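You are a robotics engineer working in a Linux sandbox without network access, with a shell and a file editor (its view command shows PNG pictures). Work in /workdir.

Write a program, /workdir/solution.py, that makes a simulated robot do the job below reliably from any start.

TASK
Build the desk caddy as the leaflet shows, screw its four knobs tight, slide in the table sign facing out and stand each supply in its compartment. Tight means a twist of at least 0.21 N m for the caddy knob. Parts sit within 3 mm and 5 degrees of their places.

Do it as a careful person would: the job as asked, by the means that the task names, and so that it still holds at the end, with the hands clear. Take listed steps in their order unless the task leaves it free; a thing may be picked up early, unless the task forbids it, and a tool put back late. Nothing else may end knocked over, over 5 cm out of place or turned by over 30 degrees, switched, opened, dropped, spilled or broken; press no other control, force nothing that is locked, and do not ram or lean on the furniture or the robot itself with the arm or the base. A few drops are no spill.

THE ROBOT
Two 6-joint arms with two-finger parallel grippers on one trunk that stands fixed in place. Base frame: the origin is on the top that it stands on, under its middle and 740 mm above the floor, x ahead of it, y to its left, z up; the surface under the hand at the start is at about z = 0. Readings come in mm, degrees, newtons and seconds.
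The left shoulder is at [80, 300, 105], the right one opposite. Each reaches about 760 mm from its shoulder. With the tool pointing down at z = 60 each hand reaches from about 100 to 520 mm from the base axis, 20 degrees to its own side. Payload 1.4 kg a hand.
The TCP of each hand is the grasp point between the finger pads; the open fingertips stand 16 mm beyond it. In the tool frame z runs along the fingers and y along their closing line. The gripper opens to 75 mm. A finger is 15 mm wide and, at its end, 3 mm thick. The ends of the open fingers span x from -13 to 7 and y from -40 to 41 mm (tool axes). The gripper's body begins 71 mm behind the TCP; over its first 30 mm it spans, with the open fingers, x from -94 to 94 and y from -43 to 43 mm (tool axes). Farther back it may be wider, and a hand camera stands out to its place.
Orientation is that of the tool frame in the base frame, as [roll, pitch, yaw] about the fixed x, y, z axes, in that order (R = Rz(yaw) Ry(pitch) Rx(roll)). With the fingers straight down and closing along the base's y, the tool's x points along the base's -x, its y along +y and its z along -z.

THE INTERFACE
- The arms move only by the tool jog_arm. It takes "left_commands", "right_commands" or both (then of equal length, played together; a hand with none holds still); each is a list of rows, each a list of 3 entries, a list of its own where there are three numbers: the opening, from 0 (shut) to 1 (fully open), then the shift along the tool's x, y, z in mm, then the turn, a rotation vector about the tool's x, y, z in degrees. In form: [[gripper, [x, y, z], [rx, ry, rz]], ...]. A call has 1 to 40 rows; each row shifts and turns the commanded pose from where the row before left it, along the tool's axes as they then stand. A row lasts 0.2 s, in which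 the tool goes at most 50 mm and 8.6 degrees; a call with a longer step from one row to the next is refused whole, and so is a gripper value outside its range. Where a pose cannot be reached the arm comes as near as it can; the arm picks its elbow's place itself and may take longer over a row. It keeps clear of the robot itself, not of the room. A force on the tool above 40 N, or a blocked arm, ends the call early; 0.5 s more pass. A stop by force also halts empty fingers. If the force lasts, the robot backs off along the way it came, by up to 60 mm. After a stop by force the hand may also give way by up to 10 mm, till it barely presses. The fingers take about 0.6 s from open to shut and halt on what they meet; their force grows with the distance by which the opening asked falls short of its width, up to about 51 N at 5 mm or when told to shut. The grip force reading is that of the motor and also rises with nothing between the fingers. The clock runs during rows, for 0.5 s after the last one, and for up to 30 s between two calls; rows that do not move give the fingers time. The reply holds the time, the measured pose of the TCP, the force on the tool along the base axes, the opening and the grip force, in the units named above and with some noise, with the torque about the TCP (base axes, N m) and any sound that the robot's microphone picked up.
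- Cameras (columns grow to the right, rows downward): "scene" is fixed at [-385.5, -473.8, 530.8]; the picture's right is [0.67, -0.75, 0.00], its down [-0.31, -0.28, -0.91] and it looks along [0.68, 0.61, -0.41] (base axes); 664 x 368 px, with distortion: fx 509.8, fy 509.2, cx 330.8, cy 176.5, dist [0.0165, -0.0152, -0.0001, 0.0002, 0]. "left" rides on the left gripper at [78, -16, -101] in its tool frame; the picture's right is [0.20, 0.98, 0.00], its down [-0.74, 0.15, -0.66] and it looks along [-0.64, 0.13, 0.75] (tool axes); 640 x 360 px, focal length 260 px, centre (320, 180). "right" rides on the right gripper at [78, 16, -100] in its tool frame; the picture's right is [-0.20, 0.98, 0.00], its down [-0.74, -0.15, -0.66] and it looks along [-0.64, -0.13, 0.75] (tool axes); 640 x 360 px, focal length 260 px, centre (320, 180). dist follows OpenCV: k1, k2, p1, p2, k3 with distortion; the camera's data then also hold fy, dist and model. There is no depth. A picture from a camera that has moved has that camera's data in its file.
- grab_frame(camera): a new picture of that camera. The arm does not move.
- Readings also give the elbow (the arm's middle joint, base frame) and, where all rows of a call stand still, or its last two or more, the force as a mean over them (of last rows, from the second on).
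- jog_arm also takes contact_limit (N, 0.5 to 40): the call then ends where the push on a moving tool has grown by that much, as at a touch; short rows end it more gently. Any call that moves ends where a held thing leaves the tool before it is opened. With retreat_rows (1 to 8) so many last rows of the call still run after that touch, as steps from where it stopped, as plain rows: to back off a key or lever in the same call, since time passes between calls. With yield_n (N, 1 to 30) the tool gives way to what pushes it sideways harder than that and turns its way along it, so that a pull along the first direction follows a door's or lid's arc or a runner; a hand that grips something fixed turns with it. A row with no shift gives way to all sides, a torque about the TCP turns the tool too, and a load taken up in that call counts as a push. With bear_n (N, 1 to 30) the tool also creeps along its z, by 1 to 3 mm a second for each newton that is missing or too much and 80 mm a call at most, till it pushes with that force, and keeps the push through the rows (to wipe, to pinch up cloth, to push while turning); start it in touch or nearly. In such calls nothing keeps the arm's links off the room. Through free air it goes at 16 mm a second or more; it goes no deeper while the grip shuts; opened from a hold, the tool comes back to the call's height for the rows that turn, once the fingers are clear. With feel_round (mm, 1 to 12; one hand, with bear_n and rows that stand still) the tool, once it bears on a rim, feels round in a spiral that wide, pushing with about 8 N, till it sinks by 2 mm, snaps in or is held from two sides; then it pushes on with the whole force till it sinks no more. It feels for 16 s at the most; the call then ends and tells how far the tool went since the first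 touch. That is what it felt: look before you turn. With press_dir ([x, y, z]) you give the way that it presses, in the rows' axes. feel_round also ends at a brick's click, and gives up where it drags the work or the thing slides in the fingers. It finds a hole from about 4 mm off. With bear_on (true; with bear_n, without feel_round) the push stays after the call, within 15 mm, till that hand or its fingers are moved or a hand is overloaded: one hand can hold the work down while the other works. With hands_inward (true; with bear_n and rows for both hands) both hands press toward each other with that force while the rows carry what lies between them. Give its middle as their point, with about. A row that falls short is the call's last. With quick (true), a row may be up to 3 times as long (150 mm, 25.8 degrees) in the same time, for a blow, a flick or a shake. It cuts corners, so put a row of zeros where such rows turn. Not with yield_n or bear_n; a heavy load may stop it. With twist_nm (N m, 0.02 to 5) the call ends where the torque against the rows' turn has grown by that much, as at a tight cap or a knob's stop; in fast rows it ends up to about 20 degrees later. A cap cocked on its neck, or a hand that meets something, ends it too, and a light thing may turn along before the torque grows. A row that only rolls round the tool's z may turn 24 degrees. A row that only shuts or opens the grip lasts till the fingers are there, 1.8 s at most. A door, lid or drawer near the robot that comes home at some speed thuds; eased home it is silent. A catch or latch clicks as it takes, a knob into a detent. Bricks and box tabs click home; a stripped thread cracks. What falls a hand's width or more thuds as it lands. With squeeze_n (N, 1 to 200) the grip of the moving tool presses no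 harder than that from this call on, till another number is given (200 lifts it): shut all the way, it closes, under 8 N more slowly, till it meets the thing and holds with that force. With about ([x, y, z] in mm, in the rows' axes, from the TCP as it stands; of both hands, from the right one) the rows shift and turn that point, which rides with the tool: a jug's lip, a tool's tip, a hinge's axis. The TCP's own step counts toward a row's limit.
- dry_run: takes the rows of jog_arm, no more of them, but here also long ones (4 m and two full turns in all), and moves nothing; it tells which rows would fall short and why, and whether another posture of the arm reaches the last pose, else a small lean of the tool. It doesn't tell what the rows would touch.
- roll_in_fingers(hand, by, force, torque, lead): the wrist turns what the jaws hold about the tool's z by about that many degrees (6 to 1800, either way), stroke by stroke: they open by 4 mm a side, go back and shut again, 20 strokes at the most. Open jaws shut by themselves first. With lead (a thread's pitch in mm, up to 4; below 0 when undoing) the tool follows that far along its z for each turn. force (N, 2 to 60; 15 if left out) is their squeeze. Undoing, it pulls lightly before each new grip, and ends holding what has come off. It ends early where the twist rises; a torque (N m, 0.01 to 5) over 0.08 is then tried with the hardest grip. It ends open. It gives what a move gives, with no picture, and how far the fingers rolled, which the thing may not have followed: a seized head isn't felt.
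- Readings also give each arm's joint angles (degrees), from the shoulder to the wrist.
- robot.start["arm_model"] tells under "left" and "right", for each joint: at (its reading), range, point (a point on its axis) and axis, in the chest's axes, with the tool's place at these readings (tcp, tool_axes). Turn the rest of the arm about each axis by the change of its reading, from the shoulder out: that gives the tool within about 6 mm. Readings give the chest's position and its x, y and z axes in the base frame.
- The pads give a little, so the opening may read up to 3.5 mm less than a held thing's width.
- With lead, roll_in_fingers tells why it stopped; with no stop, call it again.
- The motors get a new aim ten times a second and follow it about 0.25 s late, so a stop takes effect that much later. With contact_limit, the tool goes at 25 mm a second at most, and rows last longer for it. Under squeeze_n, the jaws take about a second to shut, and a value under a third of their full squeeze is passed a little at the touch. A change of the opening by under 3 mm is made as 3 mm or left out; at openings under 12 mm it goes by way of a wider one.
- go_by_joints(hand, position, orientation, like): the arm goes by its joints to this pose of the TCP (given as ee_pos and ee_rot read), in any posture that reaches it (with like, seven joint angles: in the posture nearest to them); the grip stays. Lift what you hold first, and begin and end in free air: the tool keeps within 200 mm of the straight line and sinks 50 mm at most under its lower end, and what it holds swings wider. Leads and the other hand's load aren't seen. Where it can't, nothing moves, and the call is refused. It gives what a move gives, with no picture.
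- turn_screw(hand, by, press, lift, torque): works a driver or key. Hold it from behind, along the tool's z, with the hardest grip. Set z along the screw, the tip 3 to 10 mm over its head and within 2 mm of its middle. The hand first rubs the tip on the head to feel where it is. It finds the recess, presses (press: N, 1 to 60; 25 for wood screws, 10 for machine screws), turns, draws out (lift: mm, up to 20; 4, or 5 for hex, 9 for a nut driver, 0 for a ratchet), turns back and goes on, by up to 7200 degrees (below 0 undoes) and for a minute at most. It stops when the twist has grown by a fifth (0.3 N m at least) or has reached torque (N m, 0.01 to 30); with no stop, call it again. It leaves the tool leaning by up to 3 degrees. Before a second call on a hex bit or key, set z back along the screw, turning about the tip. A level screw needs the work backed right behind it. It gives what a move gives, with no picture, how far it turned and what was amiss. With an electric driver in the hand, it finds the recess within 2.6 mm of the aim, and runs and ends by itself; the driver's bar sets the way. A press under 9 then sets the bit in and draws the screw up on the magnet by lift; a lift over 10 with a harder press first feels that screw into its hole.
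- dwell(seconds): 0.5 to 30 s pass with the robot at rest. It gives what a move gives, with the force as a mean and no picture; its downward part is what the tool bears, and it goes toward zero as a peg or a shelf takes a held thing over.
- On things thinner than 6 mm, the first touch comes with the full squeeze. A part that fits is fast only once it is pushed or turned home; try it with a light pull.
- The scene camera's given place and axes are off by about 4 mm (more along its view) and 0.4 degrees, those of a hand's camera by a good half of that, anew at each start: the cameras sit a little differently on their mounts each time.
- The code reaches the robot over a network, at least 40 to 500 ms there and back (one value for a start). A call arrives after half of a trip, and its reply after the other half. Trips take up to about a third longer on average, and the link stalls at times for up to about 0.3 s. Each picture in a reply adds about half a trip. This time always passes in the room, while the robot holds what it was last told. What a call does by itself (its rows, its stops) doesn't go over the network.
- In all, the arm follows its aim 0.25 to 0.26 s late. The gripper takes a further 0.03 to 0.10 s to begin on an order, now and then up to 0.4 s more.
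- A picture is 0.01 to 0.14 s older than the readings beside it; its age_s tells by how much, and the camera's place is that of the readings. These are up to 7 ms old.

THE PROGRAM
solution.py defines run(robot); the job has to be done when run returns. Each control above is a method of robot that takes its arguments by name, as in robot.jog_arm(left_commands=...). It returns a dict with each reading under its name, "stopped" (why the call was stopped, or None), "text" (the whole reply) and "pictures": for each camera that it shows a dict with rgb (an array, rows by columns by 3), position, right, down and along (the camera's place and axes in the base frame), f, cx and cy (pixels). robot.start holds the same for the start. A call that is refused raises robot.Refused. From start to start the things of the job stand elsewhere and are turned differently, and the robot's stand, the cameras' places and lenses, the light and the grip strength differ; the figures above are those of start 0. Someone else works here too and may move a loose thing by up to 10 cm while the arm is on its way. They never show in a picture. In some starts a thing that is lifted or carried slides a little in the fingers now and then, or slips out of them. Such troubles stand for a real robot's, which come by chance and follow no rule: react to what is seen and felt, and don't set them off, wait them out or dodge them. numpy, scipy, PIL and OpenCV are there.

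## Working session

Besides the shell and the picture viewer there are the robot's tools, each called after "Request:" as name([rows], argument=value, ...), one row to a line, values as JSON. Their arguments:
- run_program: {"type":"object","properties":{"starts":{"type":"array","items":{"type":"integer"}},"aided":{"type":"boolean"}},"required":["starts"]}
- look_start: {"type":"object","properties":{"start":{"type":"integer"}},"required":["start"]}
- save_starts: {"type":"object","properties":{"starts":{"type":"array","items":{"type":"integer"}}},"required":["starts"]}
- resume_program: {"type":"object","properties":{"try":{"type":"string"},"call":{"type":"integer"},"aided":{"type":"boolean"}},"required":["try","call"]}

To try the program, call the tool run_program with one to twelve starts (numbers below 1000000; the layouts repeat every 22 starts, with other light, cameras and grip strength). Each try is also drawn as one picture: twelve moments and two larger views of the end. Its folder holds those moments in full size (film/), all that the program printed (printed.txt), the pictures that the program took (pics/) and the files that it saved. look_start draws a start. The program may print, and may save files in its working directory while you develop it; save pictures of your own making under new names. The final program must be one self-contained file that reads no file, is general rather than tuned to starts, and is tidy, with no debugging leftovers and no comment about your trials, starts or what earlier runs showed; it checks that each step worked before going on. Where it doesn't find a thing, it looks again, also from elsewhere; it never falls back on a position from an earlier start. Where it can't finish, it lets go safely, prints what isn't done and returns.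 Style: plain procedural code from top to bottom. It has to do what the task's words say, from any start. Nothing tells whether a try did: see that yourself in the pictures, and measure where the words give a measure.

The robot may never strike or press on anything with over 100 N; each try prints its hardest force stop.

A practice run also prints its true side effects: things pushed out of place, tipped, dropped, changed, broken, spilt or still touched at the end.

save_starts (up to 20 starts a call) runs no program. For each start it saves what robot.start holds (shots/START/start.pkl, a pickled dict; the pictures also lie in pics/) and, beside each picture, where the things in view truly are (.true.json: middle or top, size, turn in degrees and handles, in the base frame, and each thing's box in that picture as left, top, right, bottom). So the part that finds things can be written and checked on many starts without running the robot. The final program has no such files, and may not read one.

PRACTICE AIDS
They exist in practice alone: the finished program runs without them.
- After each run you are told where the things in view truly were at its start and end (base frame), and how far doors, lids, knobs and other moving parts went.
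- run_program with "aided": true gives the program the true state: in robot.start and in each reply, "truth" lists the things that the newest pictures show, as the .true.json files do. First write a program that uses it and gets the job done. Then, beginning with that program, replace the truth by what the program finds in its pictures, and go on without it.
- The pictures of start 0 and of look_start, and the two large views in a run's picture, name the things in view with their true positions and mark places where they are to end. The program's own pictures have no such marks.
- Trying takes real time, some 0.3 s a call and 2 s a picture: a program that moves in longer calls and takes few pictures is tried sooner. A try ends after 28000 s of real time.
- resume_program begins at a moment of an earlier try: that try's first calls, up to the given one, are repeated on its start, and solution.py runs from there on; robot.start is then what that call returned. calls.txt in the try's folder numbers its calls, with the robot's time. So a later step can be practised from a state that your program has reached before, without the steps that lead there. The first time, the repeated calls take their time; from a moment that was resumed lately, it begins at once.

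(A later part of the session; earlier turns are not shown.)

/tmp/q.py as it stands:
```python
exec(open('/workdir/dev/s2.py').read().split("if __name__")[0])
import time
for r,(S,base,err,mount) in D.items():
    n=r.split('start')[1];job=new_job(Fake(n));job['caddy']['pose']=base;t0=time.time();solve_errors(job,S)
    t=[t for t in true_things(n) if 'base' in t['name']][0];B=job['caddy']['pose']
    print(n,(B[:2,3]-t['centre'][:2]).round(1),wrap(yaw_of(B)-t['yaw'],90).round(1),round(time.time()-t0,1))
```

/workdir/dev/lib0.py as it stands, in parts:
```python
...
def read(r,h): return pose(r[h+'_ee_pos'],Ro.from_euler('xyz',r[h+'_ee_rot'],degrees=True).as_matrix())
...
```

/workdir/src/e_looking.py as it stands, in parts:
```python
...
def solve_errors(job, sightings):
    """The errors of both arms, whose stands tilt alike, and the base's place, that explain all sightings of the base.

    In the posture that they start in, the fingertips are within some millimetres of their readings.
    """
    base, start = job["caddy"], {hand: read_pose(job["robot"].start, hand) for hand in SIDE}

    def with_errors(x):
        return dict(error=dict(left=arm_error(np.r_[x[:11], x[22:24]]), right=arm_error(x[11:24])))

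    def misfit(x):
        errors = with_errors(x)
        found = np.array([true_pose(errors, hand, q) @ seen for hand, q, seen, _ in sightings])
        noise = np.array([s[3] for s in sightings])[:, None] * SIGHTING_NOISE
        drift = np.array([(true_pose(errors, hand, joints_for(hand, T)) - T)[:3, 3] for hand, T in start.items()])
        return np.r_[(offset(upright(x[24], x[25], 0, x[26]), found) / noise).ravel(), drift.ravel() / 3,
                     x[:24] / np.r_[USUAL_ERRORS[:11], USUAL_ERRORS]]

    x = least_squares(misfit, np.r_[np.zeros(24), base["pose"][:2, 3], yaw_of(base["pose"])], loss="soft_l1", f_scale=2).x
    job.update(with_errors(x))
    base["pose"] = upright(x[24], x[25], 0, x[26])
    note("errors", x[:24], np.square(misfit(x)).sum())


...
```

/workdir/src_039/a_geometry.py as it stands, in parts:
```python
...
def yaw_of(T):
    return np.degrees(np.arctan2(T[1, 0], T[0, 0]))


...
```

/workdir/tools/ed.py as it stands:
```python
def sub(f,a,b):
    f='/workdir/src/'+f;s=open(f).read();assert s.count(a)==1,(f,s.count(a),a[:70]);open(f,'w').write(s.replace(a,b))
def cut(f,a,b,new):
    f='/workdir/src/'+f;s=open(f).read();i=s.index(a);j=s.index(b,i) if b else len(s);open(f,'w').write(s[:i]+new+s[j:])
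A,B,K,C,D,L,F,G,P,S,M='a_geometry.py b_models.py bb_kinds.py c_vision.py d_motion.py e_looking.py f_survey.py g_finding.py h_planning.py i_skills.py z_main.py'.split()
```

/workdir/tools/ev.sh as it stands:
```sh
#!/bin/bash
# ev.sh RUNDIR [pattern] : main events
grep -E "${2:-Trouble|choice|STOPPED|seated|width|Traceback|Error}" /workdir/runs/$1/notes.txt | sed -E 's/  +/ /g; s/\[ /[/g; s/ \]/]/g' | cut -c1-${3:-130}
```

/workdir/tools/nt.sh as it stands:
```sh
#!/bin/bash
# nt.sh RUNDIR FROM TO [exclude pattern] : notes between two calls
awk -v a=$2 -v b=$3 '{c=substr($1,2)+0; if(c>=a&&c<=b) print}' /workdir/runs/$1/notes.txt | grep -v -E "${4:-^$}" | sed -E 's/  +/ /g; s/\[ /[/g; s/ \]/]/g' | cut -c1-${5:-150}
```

```bash
cd /workdir; cat > /tmp/e.py <<'E'
exec(open('/workdir/tools/ed.py').read())
sub(L,'''    x = least_squares(misfit, np.r_[np.zeros(24), base["pose"][:2, 3], yaw_of(base["pose"])], loss="soft_l1", f_scale=2).x
''','''    x = np.r_[np.zeros(24), base["pose"][:2, 3], yaw_of(base["pose"])]
    for loss in ("soft_l1", "cauchy"):
        x = least_squares(misfit, x, loss=loss, f_scale=2.5).x
''')
E
python3 /tmp/e.py; python3 /tmp/q.py | sed -E 's/  +/ /g' | sed -n 5,8p; tools/ev.sh 040_start284 "Trouble|choice" 110 | awk '{c=substr($1,2)+0; if(c>1200||(c>240&&c<400)) print}'; tools/nt.sh 040_start284 1290 1345 "lag|signs|settle" 135
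```

```text
errors [ 0.35 0.38 -0.54 2.86 1.58 -0.39 10.75 -2.92 -3.88 -0.23 -0.19 0.31 0.66 -0.47 3.59 -0.95 -2.8 13.79 -3.39 -5.84 0.12 0.19 -0.31 -0.66] 1569.87
282 [-0.5 -0.1] -0.5 0.6
errors [-0.05 0.12 -0.09 1.36 0.34 -2.09 6.52 -1.6 -4.51 -0.41 -0.42 -0.15 0.74 0.05 -2.8 -0.15 2.62 -9.84 -3.03 -3. 0.16 -0.06 -0.07 -0.71] 948.52
267 [ 1.9 -0.4] -0.2 0.5
[245 372s] choice build right post 15.0 [-54. -54.] 0.0
[251 372s] Trouble: there is no free way
[252 384s] choice slide_caddy right post 0.0 [207.78 -101.95] 84.02
[265 415s] choice build right post 30.0 [-54. -54.] 0.0
[300 459s] choice build right green wall 10.0 [0. 54.] 180.0
[331 498s] choice build right yellow wall 10.0 [54. -0.] 90.0
[366 543s] choice build right blue wall 0.0 [-54. 0.] -90.0
[382 567s] Trouble: a pose is out of reach
[383 568s] choice build right blue wall 1.14 [-54. 0.] -90.0
[387 573s] Trouble: a pose is out of reach
[388 574s] choice slide_caddy left post 15.0 [210.31 -104.69] 66.69
[1280 2028s] choice slide_caddy right green wall 10.0 [328.22 -139.61] 91.65
[1294 2049s] choice build right table sign 32.89 [0. -58.45] 0.0
[1395 2234s] Trouble: the table sign does not go in
[1396 2235s] Trouble: no hand can bring the table sign to its seat
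[1397 2237s] Trouble: no hand can bring the table sign to its seat
[1398 2240s] choice relay right table sign 29.96 [137.03 -303.9] -88.61
[1407 2257s] Trouble: a pose is out of reach
[1408 2258s] choice slide_caddy left green wall 30.0 [323.03 -96.21] 91.61
[1424 2285s] choice slide_caddy left yellow wall 30.0 [321.43 -138.8] 90.82
[1439 2306s] choice slide_caddy left green wall 20.0 [321.01 -131.05] 76.75
[1454 2328s] choice build right table sign 29.12 [0. -58.45] 0.0
[1559 2519s] Trouble: the table sign does not go in
[1560 2520s] choice build right table sign 27.47 [0. -58.45] 0.0
[1631 2634s] choice build right glue bottle 30.0 [25. 25.] -135.0
[1668 2684s] choice relay right crayon tube 15.0 [203.75 -63.] 8.71
[1672 2718s] choice slide_caddy right blue wall 10.0 [294.9 -125.69] 38.33
[1687 2767s] choice build right crayon tube 30.0 [-25. -25.] 15.0
[1726 2826s] choice slide_caddy right green wall 20.0 [296.27 -126.56] -50.62
[1742 2878s] choice build right glue stick 30.0 [25. -25.] 45.0
[1775 2954s] choice slide_caddy right green wall 10.0 [290.68 -122.78] -92.74
[1790 3006s] choice build right pencil tube 30.0 [-25. 25.] 15.0
[1802 3054s] Trouble: a pose is out of reach
[1803 3054s] choice build right pencil tube 29.46 [-25. 25.] 15.0
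[1294 2049s] locate caddy 0.9 0.74 [-1.37 -1.8 -0.05 0.7 0.01 -0.43]
[1294 2049s] CHECKPOINT before table sign
[1294 2049s] direct table sign 6.6
[1294 2049s] choice build right table sign 32.89 [0. -58.45] 0.0
[1297 2052s] locate table sign 1.0 0.99 [3.72 -0.1 1.13 -0.89 -0.62 0.51]
[1298 2052s] reach miss [-10.19 0.8 -18.12 0.94 -0.8 0.46]
[1300 2055s] locate table sign 0.93 0.98 [-0.23 0.41 0.58 0.01 -0.18 -0.07]
[1300 2055s] reach miss [-1.23 0.63 1.11 -0.09 -0.37 0.02]
[1302 2058s] locate table sign 0.9 0.99 [-2.58 1.83 -0.81 0.15 0.51 0.39]
[1302 2058s] at grasp [2.67 1.49 0.98 -0.5 0.41 0.01]
[1303 2061s] width 4.5 5.84
[1306 2064s] in hand table sign 0.6 0.52 [-0.11 1.17 0.12 1.4 0.78 2.24] [-0.11 1.17 0.12 1.4 0.78 2.24]
[1309 2071s] locate caddy 0.81 0.64 [0.72 -0.79 -0.73 -0.32 0.01 -0.36]
[1309 2071s] in hand table sign 0.34 0.27 [0.98 -0.53 0. -0.62 -1.16 -2.85] [0.97 0.67 -0.01 0.79 -1.1 -0.6]
[1309 2071s] CHECKPOINT over the seat table sign
[1312 2075s] locate caddy 0.79 0.64 [0. -0.27 -0.68 -0.08 0.06 0.07]
[1312 2075s] in hand table sign 0.33 0.31 [1.52 -0.03 0.03 -0.1 -0.53 1.24] [1.54 0.62 0.03 0.68 -0.55 0.61]
[1312 2075s] line up miss [0.23 -0.06 -0.01 0.04 -0.13 0.41]
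[1313 2078s] corners -0.66 [-0.09 -0.36] [-4.02 3.88] [1.3, -1.1, 2.6]
[1314 2080s] corners -0.04 [-1.1 -0.95] [-4.35 -4.13] [1.3, 0.8, 2.1]
[1315 2082s] corners 0.16 [-1.25 -1.18] [-4.7 -4.99] [0.8, -0.9, 4.4]
[1316 2083s] lower 18.2 [1.48 -2.73 28.57 -0.81 -1.36 -0.19] [0.5, -1.8, 5.9]
[1317 2086s] jiggle [1.28 -2.91 28.47 -0.9 -1.37 -0.14]
[1318 2088s] jiggle [1.11 -3.41 28.3 -0.81 -1.38 0.3]
[1319 2090s] jiggle [1.39 -3.04 27.95 -1.07 -1.58 0.06]
[1320 2093s] lower 46.3 [-0.27 -0.98 48.01 -0.12 -0.95 -0.01] [-1.2, -1.0, -2.8]
[1322 2095s] locate caddy 0.82 0.69 [-0.03 -0.17 0.01 0.17 -0.05 0.13]
[1322 2095s] in hand table sign 0.43 0.42 [-2. 0.32 0.08 0.44 1.45 2.18] [-1.22 0.96 0.1 1.17 1.16 2.19]
[1322 2095s] line up miss [-2.33 -0.19 0.27 0.25 1.97 2.37]
[1324 2098s] locate caddy 0.79 0.68 [0.37 -0.04 -0.37 0.04 -0.04 -0.04]
[1324 2098s] in hand table sign 0.4 0.34 [-1.38 -0.07 -0.03 -0.13 0.52 -0.38] [-1.41 0.84 -0.03 1.01 0.55 1.83]
[1324 2098s] line up miss [-1.62 0.27 0.05 -0.19 0.38 0.04]
[1326 2100s] locate caddy 0.79 0.68 [0.06 0.17 -0.17 -0.04 0.01 -0.08]
[1326 2100s] in hand table sign 0.4 0.41 [0.72 -0.31 0.1 -0.3 -0.15 0.21] [0.01 0.62 0.08 0.79 0.14 2.23]
[1326 2100s] line up miss [0.31 -0.41 0.92 -0.09 -0.07 0.01]
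[1327 2103s] corners -1.84 [-0.21 -0.29] [-5.71 2.34] [0.1, 0.2, 2.1]
[1328 2106s] corners 2.53 [0.39 0.19] [-4.43 -3.86] [-1.3, -2.3, -1.7]
[1329 2107s] corners 2.02 [-0.75 -0.99] [-5.05 -4.48] [-2.7, -2.9, 2.8]
[1330 2108s] lower 18.2 [-0.71 -3.46 28.85 -0.86 -1.07 -0.24] [0.5, -4.5, 7.6]
[1331 2111s] jiggle [-0.84 -3.38 28.73 -1.13 -1.37 -0.39]
[1332 2113s] jiggle [-0.42 -3.66 28.68 -0.96 -1.48 -0.19]
[1333 2116s] jiggle [1.35 -3.67 28.39 -1.21 -1.57 -0.14]
[1334 2118s] lower 46.3 [0.34 0.79 45.67 0.35 -1.29 -0.15] [-0.5, -0.2, -2.5]
[1336 2121s] locate caddy 0.78 0.64 [3.29 -0.39 0.27 -0.19 0.21 0.66]
[1336 2121s] in hand table sign 0.39 0.37 [-0.39 -0.22 0.23 -0.28 0.06 -0.1] [-0.41 0.6 0.23 0.73 0.2 2.12]
[1336 2121s] line up miss [-3.83 -0.56 -0.63 0.06 -0.33 -0.77]
[1338 2124s] locate caddy 0.81 0.63 [-0.08 -0.15 0.41 -0.08 -0.02 0.04]
[1338 2124s] in hand table sign 0.4 0.36 [0.14 -0.31 0.21 -0.4 -0.37 -0.03] [-0.07 0.42 0.25 0.51 -0.21 2.13]
[1338 2124s] line up miss [0.58 0.32 1.23 -0.08 -0.13 -0.14]
[1339 2127s] corners 0.1 [-0.93 -0.96] [2.8 9.77] [1.3, -0.7, 6.8]
[1340 2130s] corners 0.61 [-0.54 -0.7] [3.06 9.95] [2.5, -1.0, 3.5]
[1341 2132s] lower 46.3 [0.42 1.75 49.51 -0.06 8.35 0.29] [-3.4, -0.5, -2.5]
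[1343 2135s] locate caddy 0.84 0.7 [0.24 -0.04 -0.52 0.26 -0.17 -0.04]
[1343 2135s] in hand table sign 0.38 0.34 [-0.17 0.55 -0.1 0.41 -0.05 -1.86] [-0.26 1.16 -0.01 1.19 0.11 0.27]
[1343 2135s] line up miss [-0.28 -0.06 2.01 -0.36 0.52 0.]
[1344 2138s] corners -0.66 [0.38 0.28] [-5.84 2.16] [0.8, 0.8, 2.3]
[1345 2140s] corners 4.29 [1.12 1.06] [-5.78 -5.34] [3.0, -1.8, -1.2]
```

```bash
cd /workdir; tools/nt.sh 040_start283 1300 1400 "lag|signs|settle|lower|likely|locate.* 0\.[0-3]" 125 | head -50
```

```text
[1315 2076s] confirm glue bottle [-100. 350.] [0 0]
[1315 2076s] confirm glue bottle [44. -40.] [0]
[1315 2076s] confirm glue bottle [416. 458.] [0 0]
[1315 2076s] confirm glue bottle [362. 992.] []
[1315 2076s] confirm glue bottle [446. 398.] []
[1315 2076s] confirm glue bottle [350. 1028.] []
[1315 2076s] confirm glue bottle [421.19 449.68] [0]
[1315 2076s] confirm glue bottle [467.55 374.16] [0]
[1315 2076s] confirm glue bottle [-76. 139.] [0]
[1315 2076s] confirm glue bottle [442.45 235.84] [0]
[1315 2076s] confirm glue bottle [541.63 575.5] [0 0]
[1315 2076s] confirm glue bottle [442.13 495.77] [0.18 0.21]
[1367 2153s] confirm glue bottle [74. 1004.] []
[1367 2153s] confirm glue bottle [152. 1016.] []
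[1367 2153s] confirm glue bottle [86. 1040.] []
[1367 2153s] confirm glue bottle [-100. 356.] [0 0]
[1367 2153s] confirm glue bottle [416. 458.] [0 0]
[1367 2153s] confirm glue bottle [-100. 848.] []
[1367 2153s] confirm glue bottle [467.55 374.16] [0]
[1367 2153s] locate glue bottle 0.63 0.57 [2.39 4.97 26.22 -1.11 -0.27 0.]
[1367 2153s] locate glue bottle 0.67 0.56 [-0.74 -9.72 -13.92 -3.68 -0.42 -0.]
[1367 2153s] confirm glue bottle [437.57 478.58] [0.16 0.35 0.4 0.37]
[1367 2153s] confirm glue bottle [442.45 235.84] [0]
[1367 2153s] confirm glue bottle [541.63 575.5] [0 0]
[1367 2153s] confirm glue bottle [442.13 495.77] [0.18 0.21]
[1367 2153s] confirm glue bottle [-33.87 986.65] []
[1367 2153s] Trouble: the glue bottle is nowhere to be seen
[1368 2158s] CHECKPOINT before glue bottle
[1390 2192s] locate glue bottle 0.88 0.85 [1.88 2.9 0.5 -0.45 0. 0.]
[1390 2192s] confirm glue bottle [505.87 15.22] [0.74 0.75]
[1390 2192s] confirm glue bottle [26. 476.] []
[1390 2192s] confirm glue bottle [542. -40.] [0]
[1390 2192s] confirm glue bottle [2. 512.] []
[1390 2192s] confirm glue bottle [380. -124.] []
[1390 2192s] confirm glue bottle [362. -88.] []
[1390 2192s] found glue bottle 0.74 [505.87 15.22 0.] -0.0 [0.]
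[1390 2192s] direct glue bottle 3.17
[1390 2192s] choice build left glue bottle 30.0 [25. 25.] 120.0
[1395 2209s] locate glue bottle 0.86 0.88 [-3.6 -4.82 3.07 -0.97 0.47 -0.]
[1396 2209s] reach miss [1.8 2.09 -54.28 -0.75 0.3 0.41]
[1398 2212s] locate glue bottle 0.83 0.8 [0.5 0.55 -0.31 0.47 0.43 0.]
[1398 2212s] reach miss [5.32 -0.91 0.75 0.25 -0.17 -0.23]
[1400 2214s] locate glue bottle 0.85 0.85 [-0.16 -0.03 -0.03 -0.09 -0.1 -0.01]
[1400 2214s] reach miss [-3.2 -0.59 -1.23 -0.16 -0.31 0.29]
```

```bash
cd /workdir && ls && wc -l src/*.py && ls runs | tail -20 && cat dev/m1.py && cat tools/build.py
```

```text
dev
pics
runs
shots
solution.py
src
src_037
src_039
src_bak1
src_bak_032
start0
tools
v
   145 src/a_geometry.py
   104 src/b_models.py
   112 src/bb_kinds.py
   229 src/c_vision.py
   367 src/d_motion.py
   327 src/e_looking.py
    77 src/f_survey.py
   180 src/g_finding.py
   278 src/h_planning.py
   385 src/i_skills.py
    95 src/z_main.py
  2299 total
036_start9
037_start221
037_start225
037_start227
037_start229
037_start237
037_start238
037_start239
037_start240
039_start250
039_start251
040_start267
040_start269
040_start271
040_start272
040_start281
040_start282
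040_start283
040_start284
043_start0
def relink(job):
    job.setdefault('lead',dict.fromkeys(SIDE,np.zeros(6)));job.setdefault('aim known',dict.fromkeys(SIDE,False));job.setdefault('barred',{h:[] for h in SIDE})
    for t in job['things']+job['racks']: t.setdefault('margin',0);t.setdefault('missing',False)
    for t in job['things'][1:]:
        k=[k for k in KINDS if k['name']==t['name']][0]
        t.update({a:b for a,b in k.items() if a!='signs'})
    job['caddy']['model']=joined([(BASE,np.eye(4))]+[(t['model'],t['seat']) for t in job['things'] if is_in(t)]) if any(is_in(t) for t in job['things']) else BASE
def main(robot):
    job=new_job(Spy(robot)) if STATE is None else restore(robot)
    if STATE is not None: relink(job)
    if STATE is not None or any(attempt(job,survey) for _ in range(3)):
        for kinds in STEPS[:globals().get('LAST',99)]:
            if not do_step(job,kinds): break
    finish_job(job)
import sys,glob,zlib,base64
# build.py [dev/exp.py [RUNDIR CALL]]  -> solution.py ; without arguments the clean final file
src=''.join(open(f).read() for f in sorted(glob.glob('/workdir/src/*.py')))
if len(sys.argv)>1:
    src+='\n'+open('/workdir/dev/hooks.py').read()
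    if len(sys.argv)>2:
        d=glob.glob(f'/workdir/runs/{sys.argv[2]}*')[0]
        src+=f"\nSTATE_CALL={sys.argv[3]}\nSTATE='{base64.b64encode(zlib.compress(open(f'{d}/ck_{sys.argv[3]}.pkl','rb').read())).decode()}'\n"
    else: src+='\nSTATE=None\n'
    src+=open(sys.argv[1]).read()
    src+='''
def run(robot):
    try: main(robot)
    except Exception: traceback.print_exc(file=__import__('sys').stdout)
    finally: finish()
'''
else:
    import re
    src=re.sub(r'(?m)^ *(note|checkpoint)\(.*\n','',src).rstrip()+'\n'
compile(src,'solution.py','exec');open('/workdir/solution.py','w').write(src);print(len(src.splitlines()),'lines')
```

```bash
cd /workdir && cat src/h_planning.py src/z_main.py
```

```text
# ---------------------------------------------------------------- choosing hand, grasp and seat

EASY, HARDEST = 2.7, 14
WAY_IN, WAY_OUT, SHORT, LIFT, STROKE_STEP = 20, 12, 22, 15, 7.0
CADDY_OUTLINE = np.array([(x, y, 8) for x in range(-70, 71, 20) for y in range(-70, 71, 20) if 70 in (abs(x), abs(y))], float)


def supposing(job, thing, **changes):
    """The job as it would be with the thing changed so, and that thing."""
    moved = dict(thing, **changes)
    things = [moved if t is thing else t for t in job["things"]]
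    return dict(job, things=things, caddy=things[0]), moved


def tilt_of(tools):
    return np.degrees(np.arccos(np.clip(-tools[..., Z, Z], -1, 1)))


def strain(job, hand, tools, width, ignore=None):
    """For each row of tool poses, how near it comes to the joints' limits, to things and to earlier mishaps; infinite if too near."""
    q = joints_to_reach(job, hand, tools)
    room, gap = joint_room(q).min(1), np.zeros(len(q))
    within = room > 1
    failures = sum(np.abs(q - failed).max(2).min(1) < 7 for failed in job["failed at"][hand])
    if within.any():
        gaps, heights = clearance(job, hand, q[within].reshape(-1, 6), width, ignore=ignore)
        gap[within] = np.minimum(gaps, 4 * heights).reshape(within.sum(), -1).min(1)
    chance = job["random"].uniform(0, min(job["troubles"], 4) / 2, len(q))
    near_limits = 1.5 * ramp(room, 16, 3) + 2 * ramp(room, 4, 1)
    return np.where(gap > 0, near_limits + ramp(gap, 7, 0) + tilt_of(tools[:, 0]) / 50 + 2 * failures + chance, np.inf)


def eased(job, hand, tools, pivot=np.zeros(3), room=6):
    """These tool poses, pitched about a pivot in the pads' plane where a joint would have less than this room."""
    options = tools[..., None, :, :] @ pose(pivot, spin(Y, np.array([0, 4, -4, 8, -8, 12, -12, 16, -16, 21, -21.0]))) @ pose(-pivot)
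    best = np.minimum(joint_room(joints_to_reach(job, hand, options)), room).argmax(-1)
    return np.take_along_axis(options, best[..., None, None, None], -3)[..., 0, :, :]


def backed_off(job, hand, at, distance):
    """Tool poses back from these along the fingers, and more upward where the camera hangs low under the hand."""
    upward = ramp(-at[..., Z, X], 0.55, 0.95)
    return eased(job, hand, at @ pose(-distance * np.stack([upward, 0 * upward, 1 - upward / 2], -1)))


def drawn_up(job, hand, at):
    """Tool poses after a thing is lifted off its place and drawn back along the fingers."""
    return backed_off(job, hand, raised(at, LIFT), LIFT)


def strain_to_take(job, hand, thing, grasps):
    at = thing["pose"] @ grasps
    before = backed_off(job, hand, at, thing["standoff"])
    eyes = (before @ job["mount"][hand])[:, None, :3, 3]
    sight_lines = eyes + np.linspace(0.3, 1, 20)[:, None] * (apply(thing["pose"], thing["marks"][0]) - eyes)
    hidden = ramp(gap_to_things(dict(job, racks=[]), sight_lines, np.zeros(20), thing), 12, 0)
    tools = np.stack([at, before, backed_off(job, hand, at, SHORT + 5), drawn_up(job, hand, at)], 1)
    lever = np.abs(grasps[:, Z, 3] - thing["marks"][0, Z]) * np.hypot(*thing["pose"][:2, Z])
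    cost = strain(supposing(job, thing, margin=-3)[0], hand, tools, thing["thickness"] + WAY_IN)
    return cost + hidden + askew(thing, grasps) / 10 + lever / 15


def waiting_height(job, thing):
    """How high over its seat a thing is clear of all that is in the caddy."""
    return max(thing["entry"] + 20, job["caddy"]["model"]["bounds"][1][Z] + 10 - thing["seats"][0][Z, 3])


def strain_to_seat(job, hand, thing, seats, grasps):
    """The strain for each seat with each grasp; the camera should see much of the caddy from over the seat."""
    tools, which = np.unique((seats[:, None] @ flattened(thing, grasps)).reshape(-1, 4, 4).round(5), axis=0, return_inverse=True)
    at, caddy = job["caddy"]["pose"] @ raised(tools, thing["release"]), job["caddy"]["pose"]
    over = raised(at, waiting_height(job, thing) - thing["release"])
    swung = [turned(raised(at, 25 * (n % 2)), angle) for n, angle in enumerate(thing["swing"] + thing["swing"][-1:])]
    cost = strain(job, hand, np.stack([at, over] + swung, 1), thing["thickness"] + WAY_OUT)
    cost += ramp(np.linalg.norm(at[:, :2, 3] - arm_root(hand)[:2], axis=1), 380, 560)
    seen = sight_of(over @ job["mount"][hand], open_view(job, hand, thing["thickness"]), apply(caddy, CADDY_OUTLINE)) > 0
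    cost += 2 * ramp(seen.mean(1), 0.5, 0.15) + np.where((tilt_of(at) > thing["steepest"]) | (seen.mean(1) < 0.15), np.inf, 0)
    return cost[which].reshape(len(seats), -1)


def is_in(thing):
    return thing["state"] in ("started", "built")


def free_seats(job, thing):
    taken = [t["seat"][:3, 3] for t in job["things"] if is_in(t) and t["name"] == thing["name"]]
    return np.array([s for s in thing["seats"] if all(np.linalg.norm(s[:3, 3] - place) > 20 for place in taken)])


def way_to_take(job, hand, thing, grasps):
    """The hand, the thing, those of the grasps by which it can take the thing, and their strain.

    The grasp in which a thing is held counts as the harder the more often it has failed.
    """
    if job["held"][hand]:
        return hand, thing, inv(thing["grip"])[None], np.full(1, 2.0 * thing["tries"])
    cost = strain_to_take(job, hand, thing, grasps)
    return hand, thing, grasps[np.isfinite(cost)], cost[np.isfinite(cost)]


def ways_to_take(job, things):
    """The ways in which the hands can take one of the things, the easiest first; a thing that is held goes before all."""
    pairs = [(hand, held) for hand, held in job["held"].items() if held] or [(hand, t) for hand in job["hands"] for t in things]
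    ways = [way_to_take(job, hand, thing, thing["grasps"]) for hand, thing in pairs]
    return sorted([way for way in ways if len(way[3])], key=lambda way: way[3].min())


def best_way(job, ways):
    """The least strain with which a thing can be built in, and the hand, thing, grasp and seat for it."""
    best = (np.inf,)
    for hand, thing, grasps, taking in ways:
        if taking.min(initial=np.inf) < best[0]:
            seats = free_seats(job, thing)
            cost = taking + strain_to_seat(job, hand, thing, seats, grasps)
            seat, grasp = np.unravel_index(cost.argmin(), cost.shape)
            if cost.min() < best[0]:
                best = (cost.min(), hand, thing, grasps[grasp], seats[seat])
    return best


def gap_on_table(job, points, ignore):
    """For each row of points near the table, the least gap to things, fixtures and whatever else lies about."""
    radii = np.zeros(points.shape[1])
    clutter = job["clutter"].query(points[..., :2])[0].min(1)
    return np.minimum.reduce([gap_to_things(job, points, radii, ignore), gap_to_fixtures(job, points, radii), clutter,
                              gap_to_balls(points, radii, COLUMN_BALLS[:, :3], COLUMN_BALLS[:, 3] + 25)])


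def slide_path(start, goal):
    """Poses by which the caddy slides and turns from start to goal, both included."""
    shift, turn = (goal - start)[:3, 3], wrap(yaw_of(goal) - yaw_of(start))
    shares = np.linspace(0, 1, int(max(np.linalg.norm(shift) / 8, abs(turn) / 4)) + 2)
    return pose(shares[:, None] * shift) @ turned(start, shares * turn)


def best_handle(job, goal):
    """The least strain with which the caddy can be slid to the goal, and the hand, part and grasp for it."""
    caddy, best = job["caddy"], (np.inf,)
    path = slide_path(caddy["pose"], goal)
    gaps = gap_on_table(job, apply(path, CADDY_OUTLINE), caddy)
    if gaps.min() < min(10, gaps[0] - 1):
        return best
    for hand in [hand for hand in job["hands"] if not job["held"][hand]]:
        for part in [t for t in job["things"] if t["state"] == "built" and len(t["handles"])]:
            grasps = part["seat"] @ part["handles"]
            along = path[::3] @ grasps[:, None]
            along = np.concatenate([along, (goal @ grasps)[:, None], raised(goal @ grasps, 50)[:, None]], 1)
            at = caddy["pose"] @ grasps
            cost = strain(job, hand, np.stack([at, backed_off(job, hand, at, part["standoff"])], 1), part["thickness"] + WAY_IN)
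            cost += strain(job, hand, along, part["thickness"] + WAY_IN, caddy)
            if cost.min() < best[0]:
                best = (cost.min(), hand, part, grasps[cost.argmin()])
    return best


def best_slide(job, strain_there, limit, least=0.0):
    """The best new pose for the caddy if, with the trouble of getting there, it makes a strain less than the limit."""
    caddy, best = job["caddy"], None
    goals = shifted(caddy["pose"], 70, 35, range(-150, 151, 30 if limit < HARDEST / 2 else 15))
    steps = offset(caddy["pose"], goals)
    trouble = 1 + np.linalg.norm(steps[:, :2], axis=1) / 50 + np.abs(steps[:, 5]) / 120
    for n in np.argsort(trouble)[1:]:
        if trouble[n] + least > limit:
            break
        handle = best_handle(job, goals[n])
        if np.isfinite(handle[0]):
            cost = trouble[n] + handle[0] / 3 + strain_there(supposing(job, caddy, pose=goals[n])[0])
            if cost < limit:
                limit, best = cost - 0.3, handle[1:] + (goals[n],)
    return limit, best


def strain_with_relay(job, things):
    """The least strain with which one of the things can be taken and, in another grasp if need be, built in."""
    for _, thing, _, taking in ways_to_take(job, things)[:1]:
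        grasps = thing["grasps"]
        return taking.min() + best_way(job, [(hand, thing, grasps, np.zeros(len(grasps))) for hand in job["hands"]])[0]
    return np.inf


def free_spots(job, thing, count):
    """Upright poses for the thing: in its rack, or on bare parts of the table, drawn by chance."""
    if thing["rack"]:
        return turned(levelled(thing["taken at"], thing["rest"]), [0, 180])
    places = job["random"].uniform([40, -750, 0], [400, 750, 0], (40 * count, 3))
    places = places[gap_on_table(job, places[:, None] + [0, 0, 15], thing) > 55][:count]
    return pose(places, spin(Z, job["random"].uniform(0, 360, len(places))))


def best_relay(job, ways, strain_there, limit):
    """The best spot to stand a thing on if, with the trouble of getting it there, that makes a strain less than the limit."""
    best = None
    for hand, thing, grasps, taking in [way for way in ways if job["held"][way[0]] or not way[1]["rack"]][:2]:
        spots = free_spots(job, thing, 300)
        for spot in spots[np.argsort(np.linalg.norm((spots - job["caddy"]["pose"])[:, :2, 3], axis=1))[:150]]:
            there, moved = supposing(dict(job, held=dict.fromkeys(SIDE)), thing, pose=spot)
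            bringing = 2 + taking * (not job["held"][hand]) + strain_to_take(there, hand, moved, flattened(thing, grasps))
            if bringing.min() + 0.5 < limit:
                cost = bringing.min() + strain_there(there, moved)
                if cost < limit:
                    limit, best = cost - 0.3, (hand, thing, grasps[bringing.argmin()], spot)
    return limit, best


def may_take(hand, q, width, room):
    """Whether these postures keep this far from the joints' limits and from the robot's own zones."""
    return (joint_room(q) > room) & (gap_to_zones(hand, q, width) > room / 2)


def best_stroke(job, knob):
    """The strain of the longest clockwise stroke round a knob on its stud, and the hand, knob and grasps along it."""
    grasps, strokes = turned(raised(knob["seat"] @ knob["grasps"][0], 1), np.arange(360, -360, -STROKE_STEP)), []
    tools = job["caddy"]["pose"] @ grasps
    for hand in job["hands"]:
        free = np.isfinite(strain(job, hand, np.stack([tools, raised(tools, knob["standoff"])], 1), knob["thickness"] + WAY_IN))
        for pressed in (0, 35):
            free &= may_take(hand, joints_to_reach(job, hand, raised(tools, -pressed)), knob["thickness"], 9)
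        strokes += [(50 / len(grasps[stretch]) + 0.4 * (hand != job["at work"]), hand, knob, grasps[stretch])
                    for stretch in ndimage.find_objects(ndimage.label(free)[0]) if len(grasps[stretch]) > 7]
    return min(strokes, key=lambda stroke: stroke[0], default=(np.inf,))


def tightening_plans(job, knob):
    """Plans toward tightening a knob, the best last."""
    limit, *stroke = best_stroke(job, knob)
    slide = best_slide(job, lambda there: best_stroke(there, knob)[0], min(limit, HARDEST), 2)[1] if limit > 5 else None
    return [(tighten, stroke), (slide_caddy, slide)]


def easier_plans(job, ways, limit):
    """Plans to slide the caddy or to stand a thing elsewhere after which it is built in with less strain, the best last."""
    def after_slide(there):
        return best_way(there, [way_to_take(there, *way[:3]) for way in ways[:2]])[0]

    def after_relay(there, moved):
        return best_way(there, ways_to_take(there, [moved]))[0]

    limit, slide = best_slide(job, after_slide, limit, ways[0][3].min())
    return [(slide_caddy, slide), (relay, best_relay(job, ways, after_relay, limit)[1])]


def clearing_plans(job, things):
    """Plans to get the caddy or a neighbour out of the way to one of the things, the best last."""
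    def afterwards(there, *_):
        return strain_with_relay(there, things)

    neighbours = [t for t in standing_things(job)[1:] if t["name"] != things[0]["name"]
                  and np.linalg.norm((t["pose"] - things[0]["pose"])[:2, 3]) < 160]
    limit, slide = best_slide(job, afterwards, min(afterwards(job), HARDEST) + job["troubles"], 3)
    return [(slide_caddy, slide), (relay, best_relay(job, ways_to_take(job, neighbours), afterwards, limit)[1])]


def building_plans(job, things):
    """Plans toward building in one of the things, the best last."""
    ways = ways_to_take(job, things)
    limit, *way = best_way(job, ways)
    note("direct", things[0]["name"], limit)
    choices = [(build, way)] + (easier_plans(job, ways, min(limit, HARDEST)) if ways and limit > EASY else [])
    return choices if any(plan for _, plan in choices) else clearing_plans(job, things)


def choose(job, things):
    """What to do next toward building in one of these things: a function and its arguments.

    Any other thing that a hand holds or that lies on the base is stood on the table first.
    """
    started = [t for t in things if t["state"] == "started"]
    on_base = [t for t in standing_things(job) if is_lying(t) and grounded(job, apply(t["pose"], t["marks"]))[:, Z].any()]
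    strays = [way for way in ways_to_take(job, on_base) if all(way[1] is not t for t in things)]
    if strays:
        choices = [(relay, best_relay(job, strays, lambda there, moved: strain_with_relay(there, [moved]), HARDEST)[1])]
    else:
        choices = tightening_plans(job, started[0]) if started else building_plans(job, things)
    if not any(plan for _, plan in choices):
        raise RuntimeError(f"no hand can get on with the {things[0]['name']}")
    choice = [choice for choice in choices if choice[1]][-1]
    note("choice", choice[0].__name__, choice[1][0], choice[1][1]["name"], *((tilt_of(choice[1][2]), choice[1][3][:2, 3], yaw_of(choice[1][3])) if len(choice[1]) > 3 else [len(choice[1][2])]))
    return choice
# ---------------------------------------------------------------- the job

def new_job(robot):
    caddy = dict(name="caddy", model=BASE, rest=np.eye(4), signs=np.zeros(1), rack=False, margin=0, state="lost")
    job = {"robot": robot, "reading": robot.start, "random": np.random.default_rng(0), "troubles": 0,
           "caddy": caddy, "things": [caddy] + [dict(kind, state="lost", missing=False) for kind in KINDS for _ in range(kind["count"])],
           "racks": [], "far edge": ([0], [NEAREST_LEAFLET]), "back wall": 600, "side edges": (-NEAREST_WALL, NEAREST_WALL),
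           "floor": OVER_EVERYTHING, "hands": list(SIDE), "at work": None, "held": dict.fromkeys(SIDE),
           "error": dict.fromkeys(SIDE, arm_error(0 * USUAL_ERRORS)), "tint": dict.fromkeys(SIDE, USUAL_TINT),
           "opening": dict.fromkeys(SIDE, 75), "lead": dict.fromkeys(SIDE, np.zeros(6)), "aim known": dict.fromkeys(SIDE, False),
           "failed at": {hand: [] for hand in SIDE}, "aim": {}, "mount": {}}
    for hand in SIDE:
        picture = robot.start["pictures"][hand]
        axes = Rotation.from_matrix(np.array([picture["right"], picture["down"], picture["along"]]).T).as_matrix()
        job["mount"][hand] = inv(read_pose(robot.start, hand)) @ pose(picture["position"], axes)
        job["aim"][hand] = motor_joints(job, hand)
    return job


def attempt(job, action, *arguments):
    """Runs an action and recovers from a mishap; tells whether it went without one."""
    try:
        action(job, *arguments)
        return True
    except (RuntimeError, job["robot"].Refused) as trouble:
        print("Trouble:", trouble)
        if action is not recover:
            attempt(job, recover)
        return False


def recover(job):
    """After a mishap, notes whether the hand still has its thing, lets go of anything else and lifts the hand clear."""
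    hand = job["at work"]
    if hand:
        job["failed at"][hand].append(job["aim"][hand])
        thing, width = job["held"][hand], job["reading"][hand + "_gripper_width"]
        if thing and width < max(1.2, thing["thickness"] - 5):
            job["held"][hand], thing["state"] = None, "lost"
        elif thing and thing["state"] == "threaded":
            job["held"][hand] = None
            build_in(job, thing, thing["seat"], "started")
        if not job["held"][hand] and job["opening"][hand] == 0 and width > 1.2:
            set_opening(job, hand, width + WAY_OUT, rest=3)
        start = true_pose(job, hand, job["aim"][hand])
        path = straight_path(job, hand, start, raised(start, np.clip(150 - start[Z, 3], 5, 70)), 10)
        drive(job, hand, path[np.minimum.accumulate(joint_room(path)) > 1])


def advance(job, things):
    """Does the next action toward building in one of these things; a lost one is looked for at once and again at last."""
    for thing in [job["caddy"]] + things:
        if thing["state"] == "lost" and (thing is job["caddy"] or not thing["missing"] or all(t["missing"] for t in things)):
            thing["missing"] = True
            search(job, thing)
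        thing["missing"] = thing["state"] == "lost"
    action, plan = choose(job, [t for t in things if not t["missing"]])
    action(job, *plan)


def do_step(job, kinds):
    """Builds in all things of these kinds, trying again after mishaps; tells whether they are all in."""
    names, job["troubles"], job["failed at"] = [kind["name"] for kind in kinds], 0, {hand: [] for hand in SIDE}
    for _ in range(60):
        left = [t for t in job["things"] if t["name"] in names and t["state"] != "built"]
        if not left or job["troubles"] > 8:
            break
        checkpoint(job, "before " + left[0]["name"])
        job["troubles"] += not attempt(job, advance, left)
    return not left


def put_away(job, hand):
    """Sets down what the hand still holds and parks it."""
    if job["held"][hand]:
        spots = free_spots(job, job["held"][hand], 300)
        tools = spots @ inv(job["held"][hand]["grip"])
        set_down(job, hand, spots[strain(job, hand, np.stack([tools, raised(tools, 50)], 1), 50).argmin()])
    park(job, hand)


def finish_job(job):
    for hand in sorted(SIDE, key=lambda hand: hand != job["at work"]):
        attempt(job, put_away, hand)
    left = [t["name"] for t in job["things"][1:] if t["state"] != "built"]
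    print("Not done: " + ", ".join(left) if left else "The caddy is built and filled.")


def run(robot):
    job = new_job(robot)
    if any(attempt(job, survey) for _ in range(3)):
        for kinds in STEPS:
            if not do_step(job, kinds):
                break
    finish_job(job)
```

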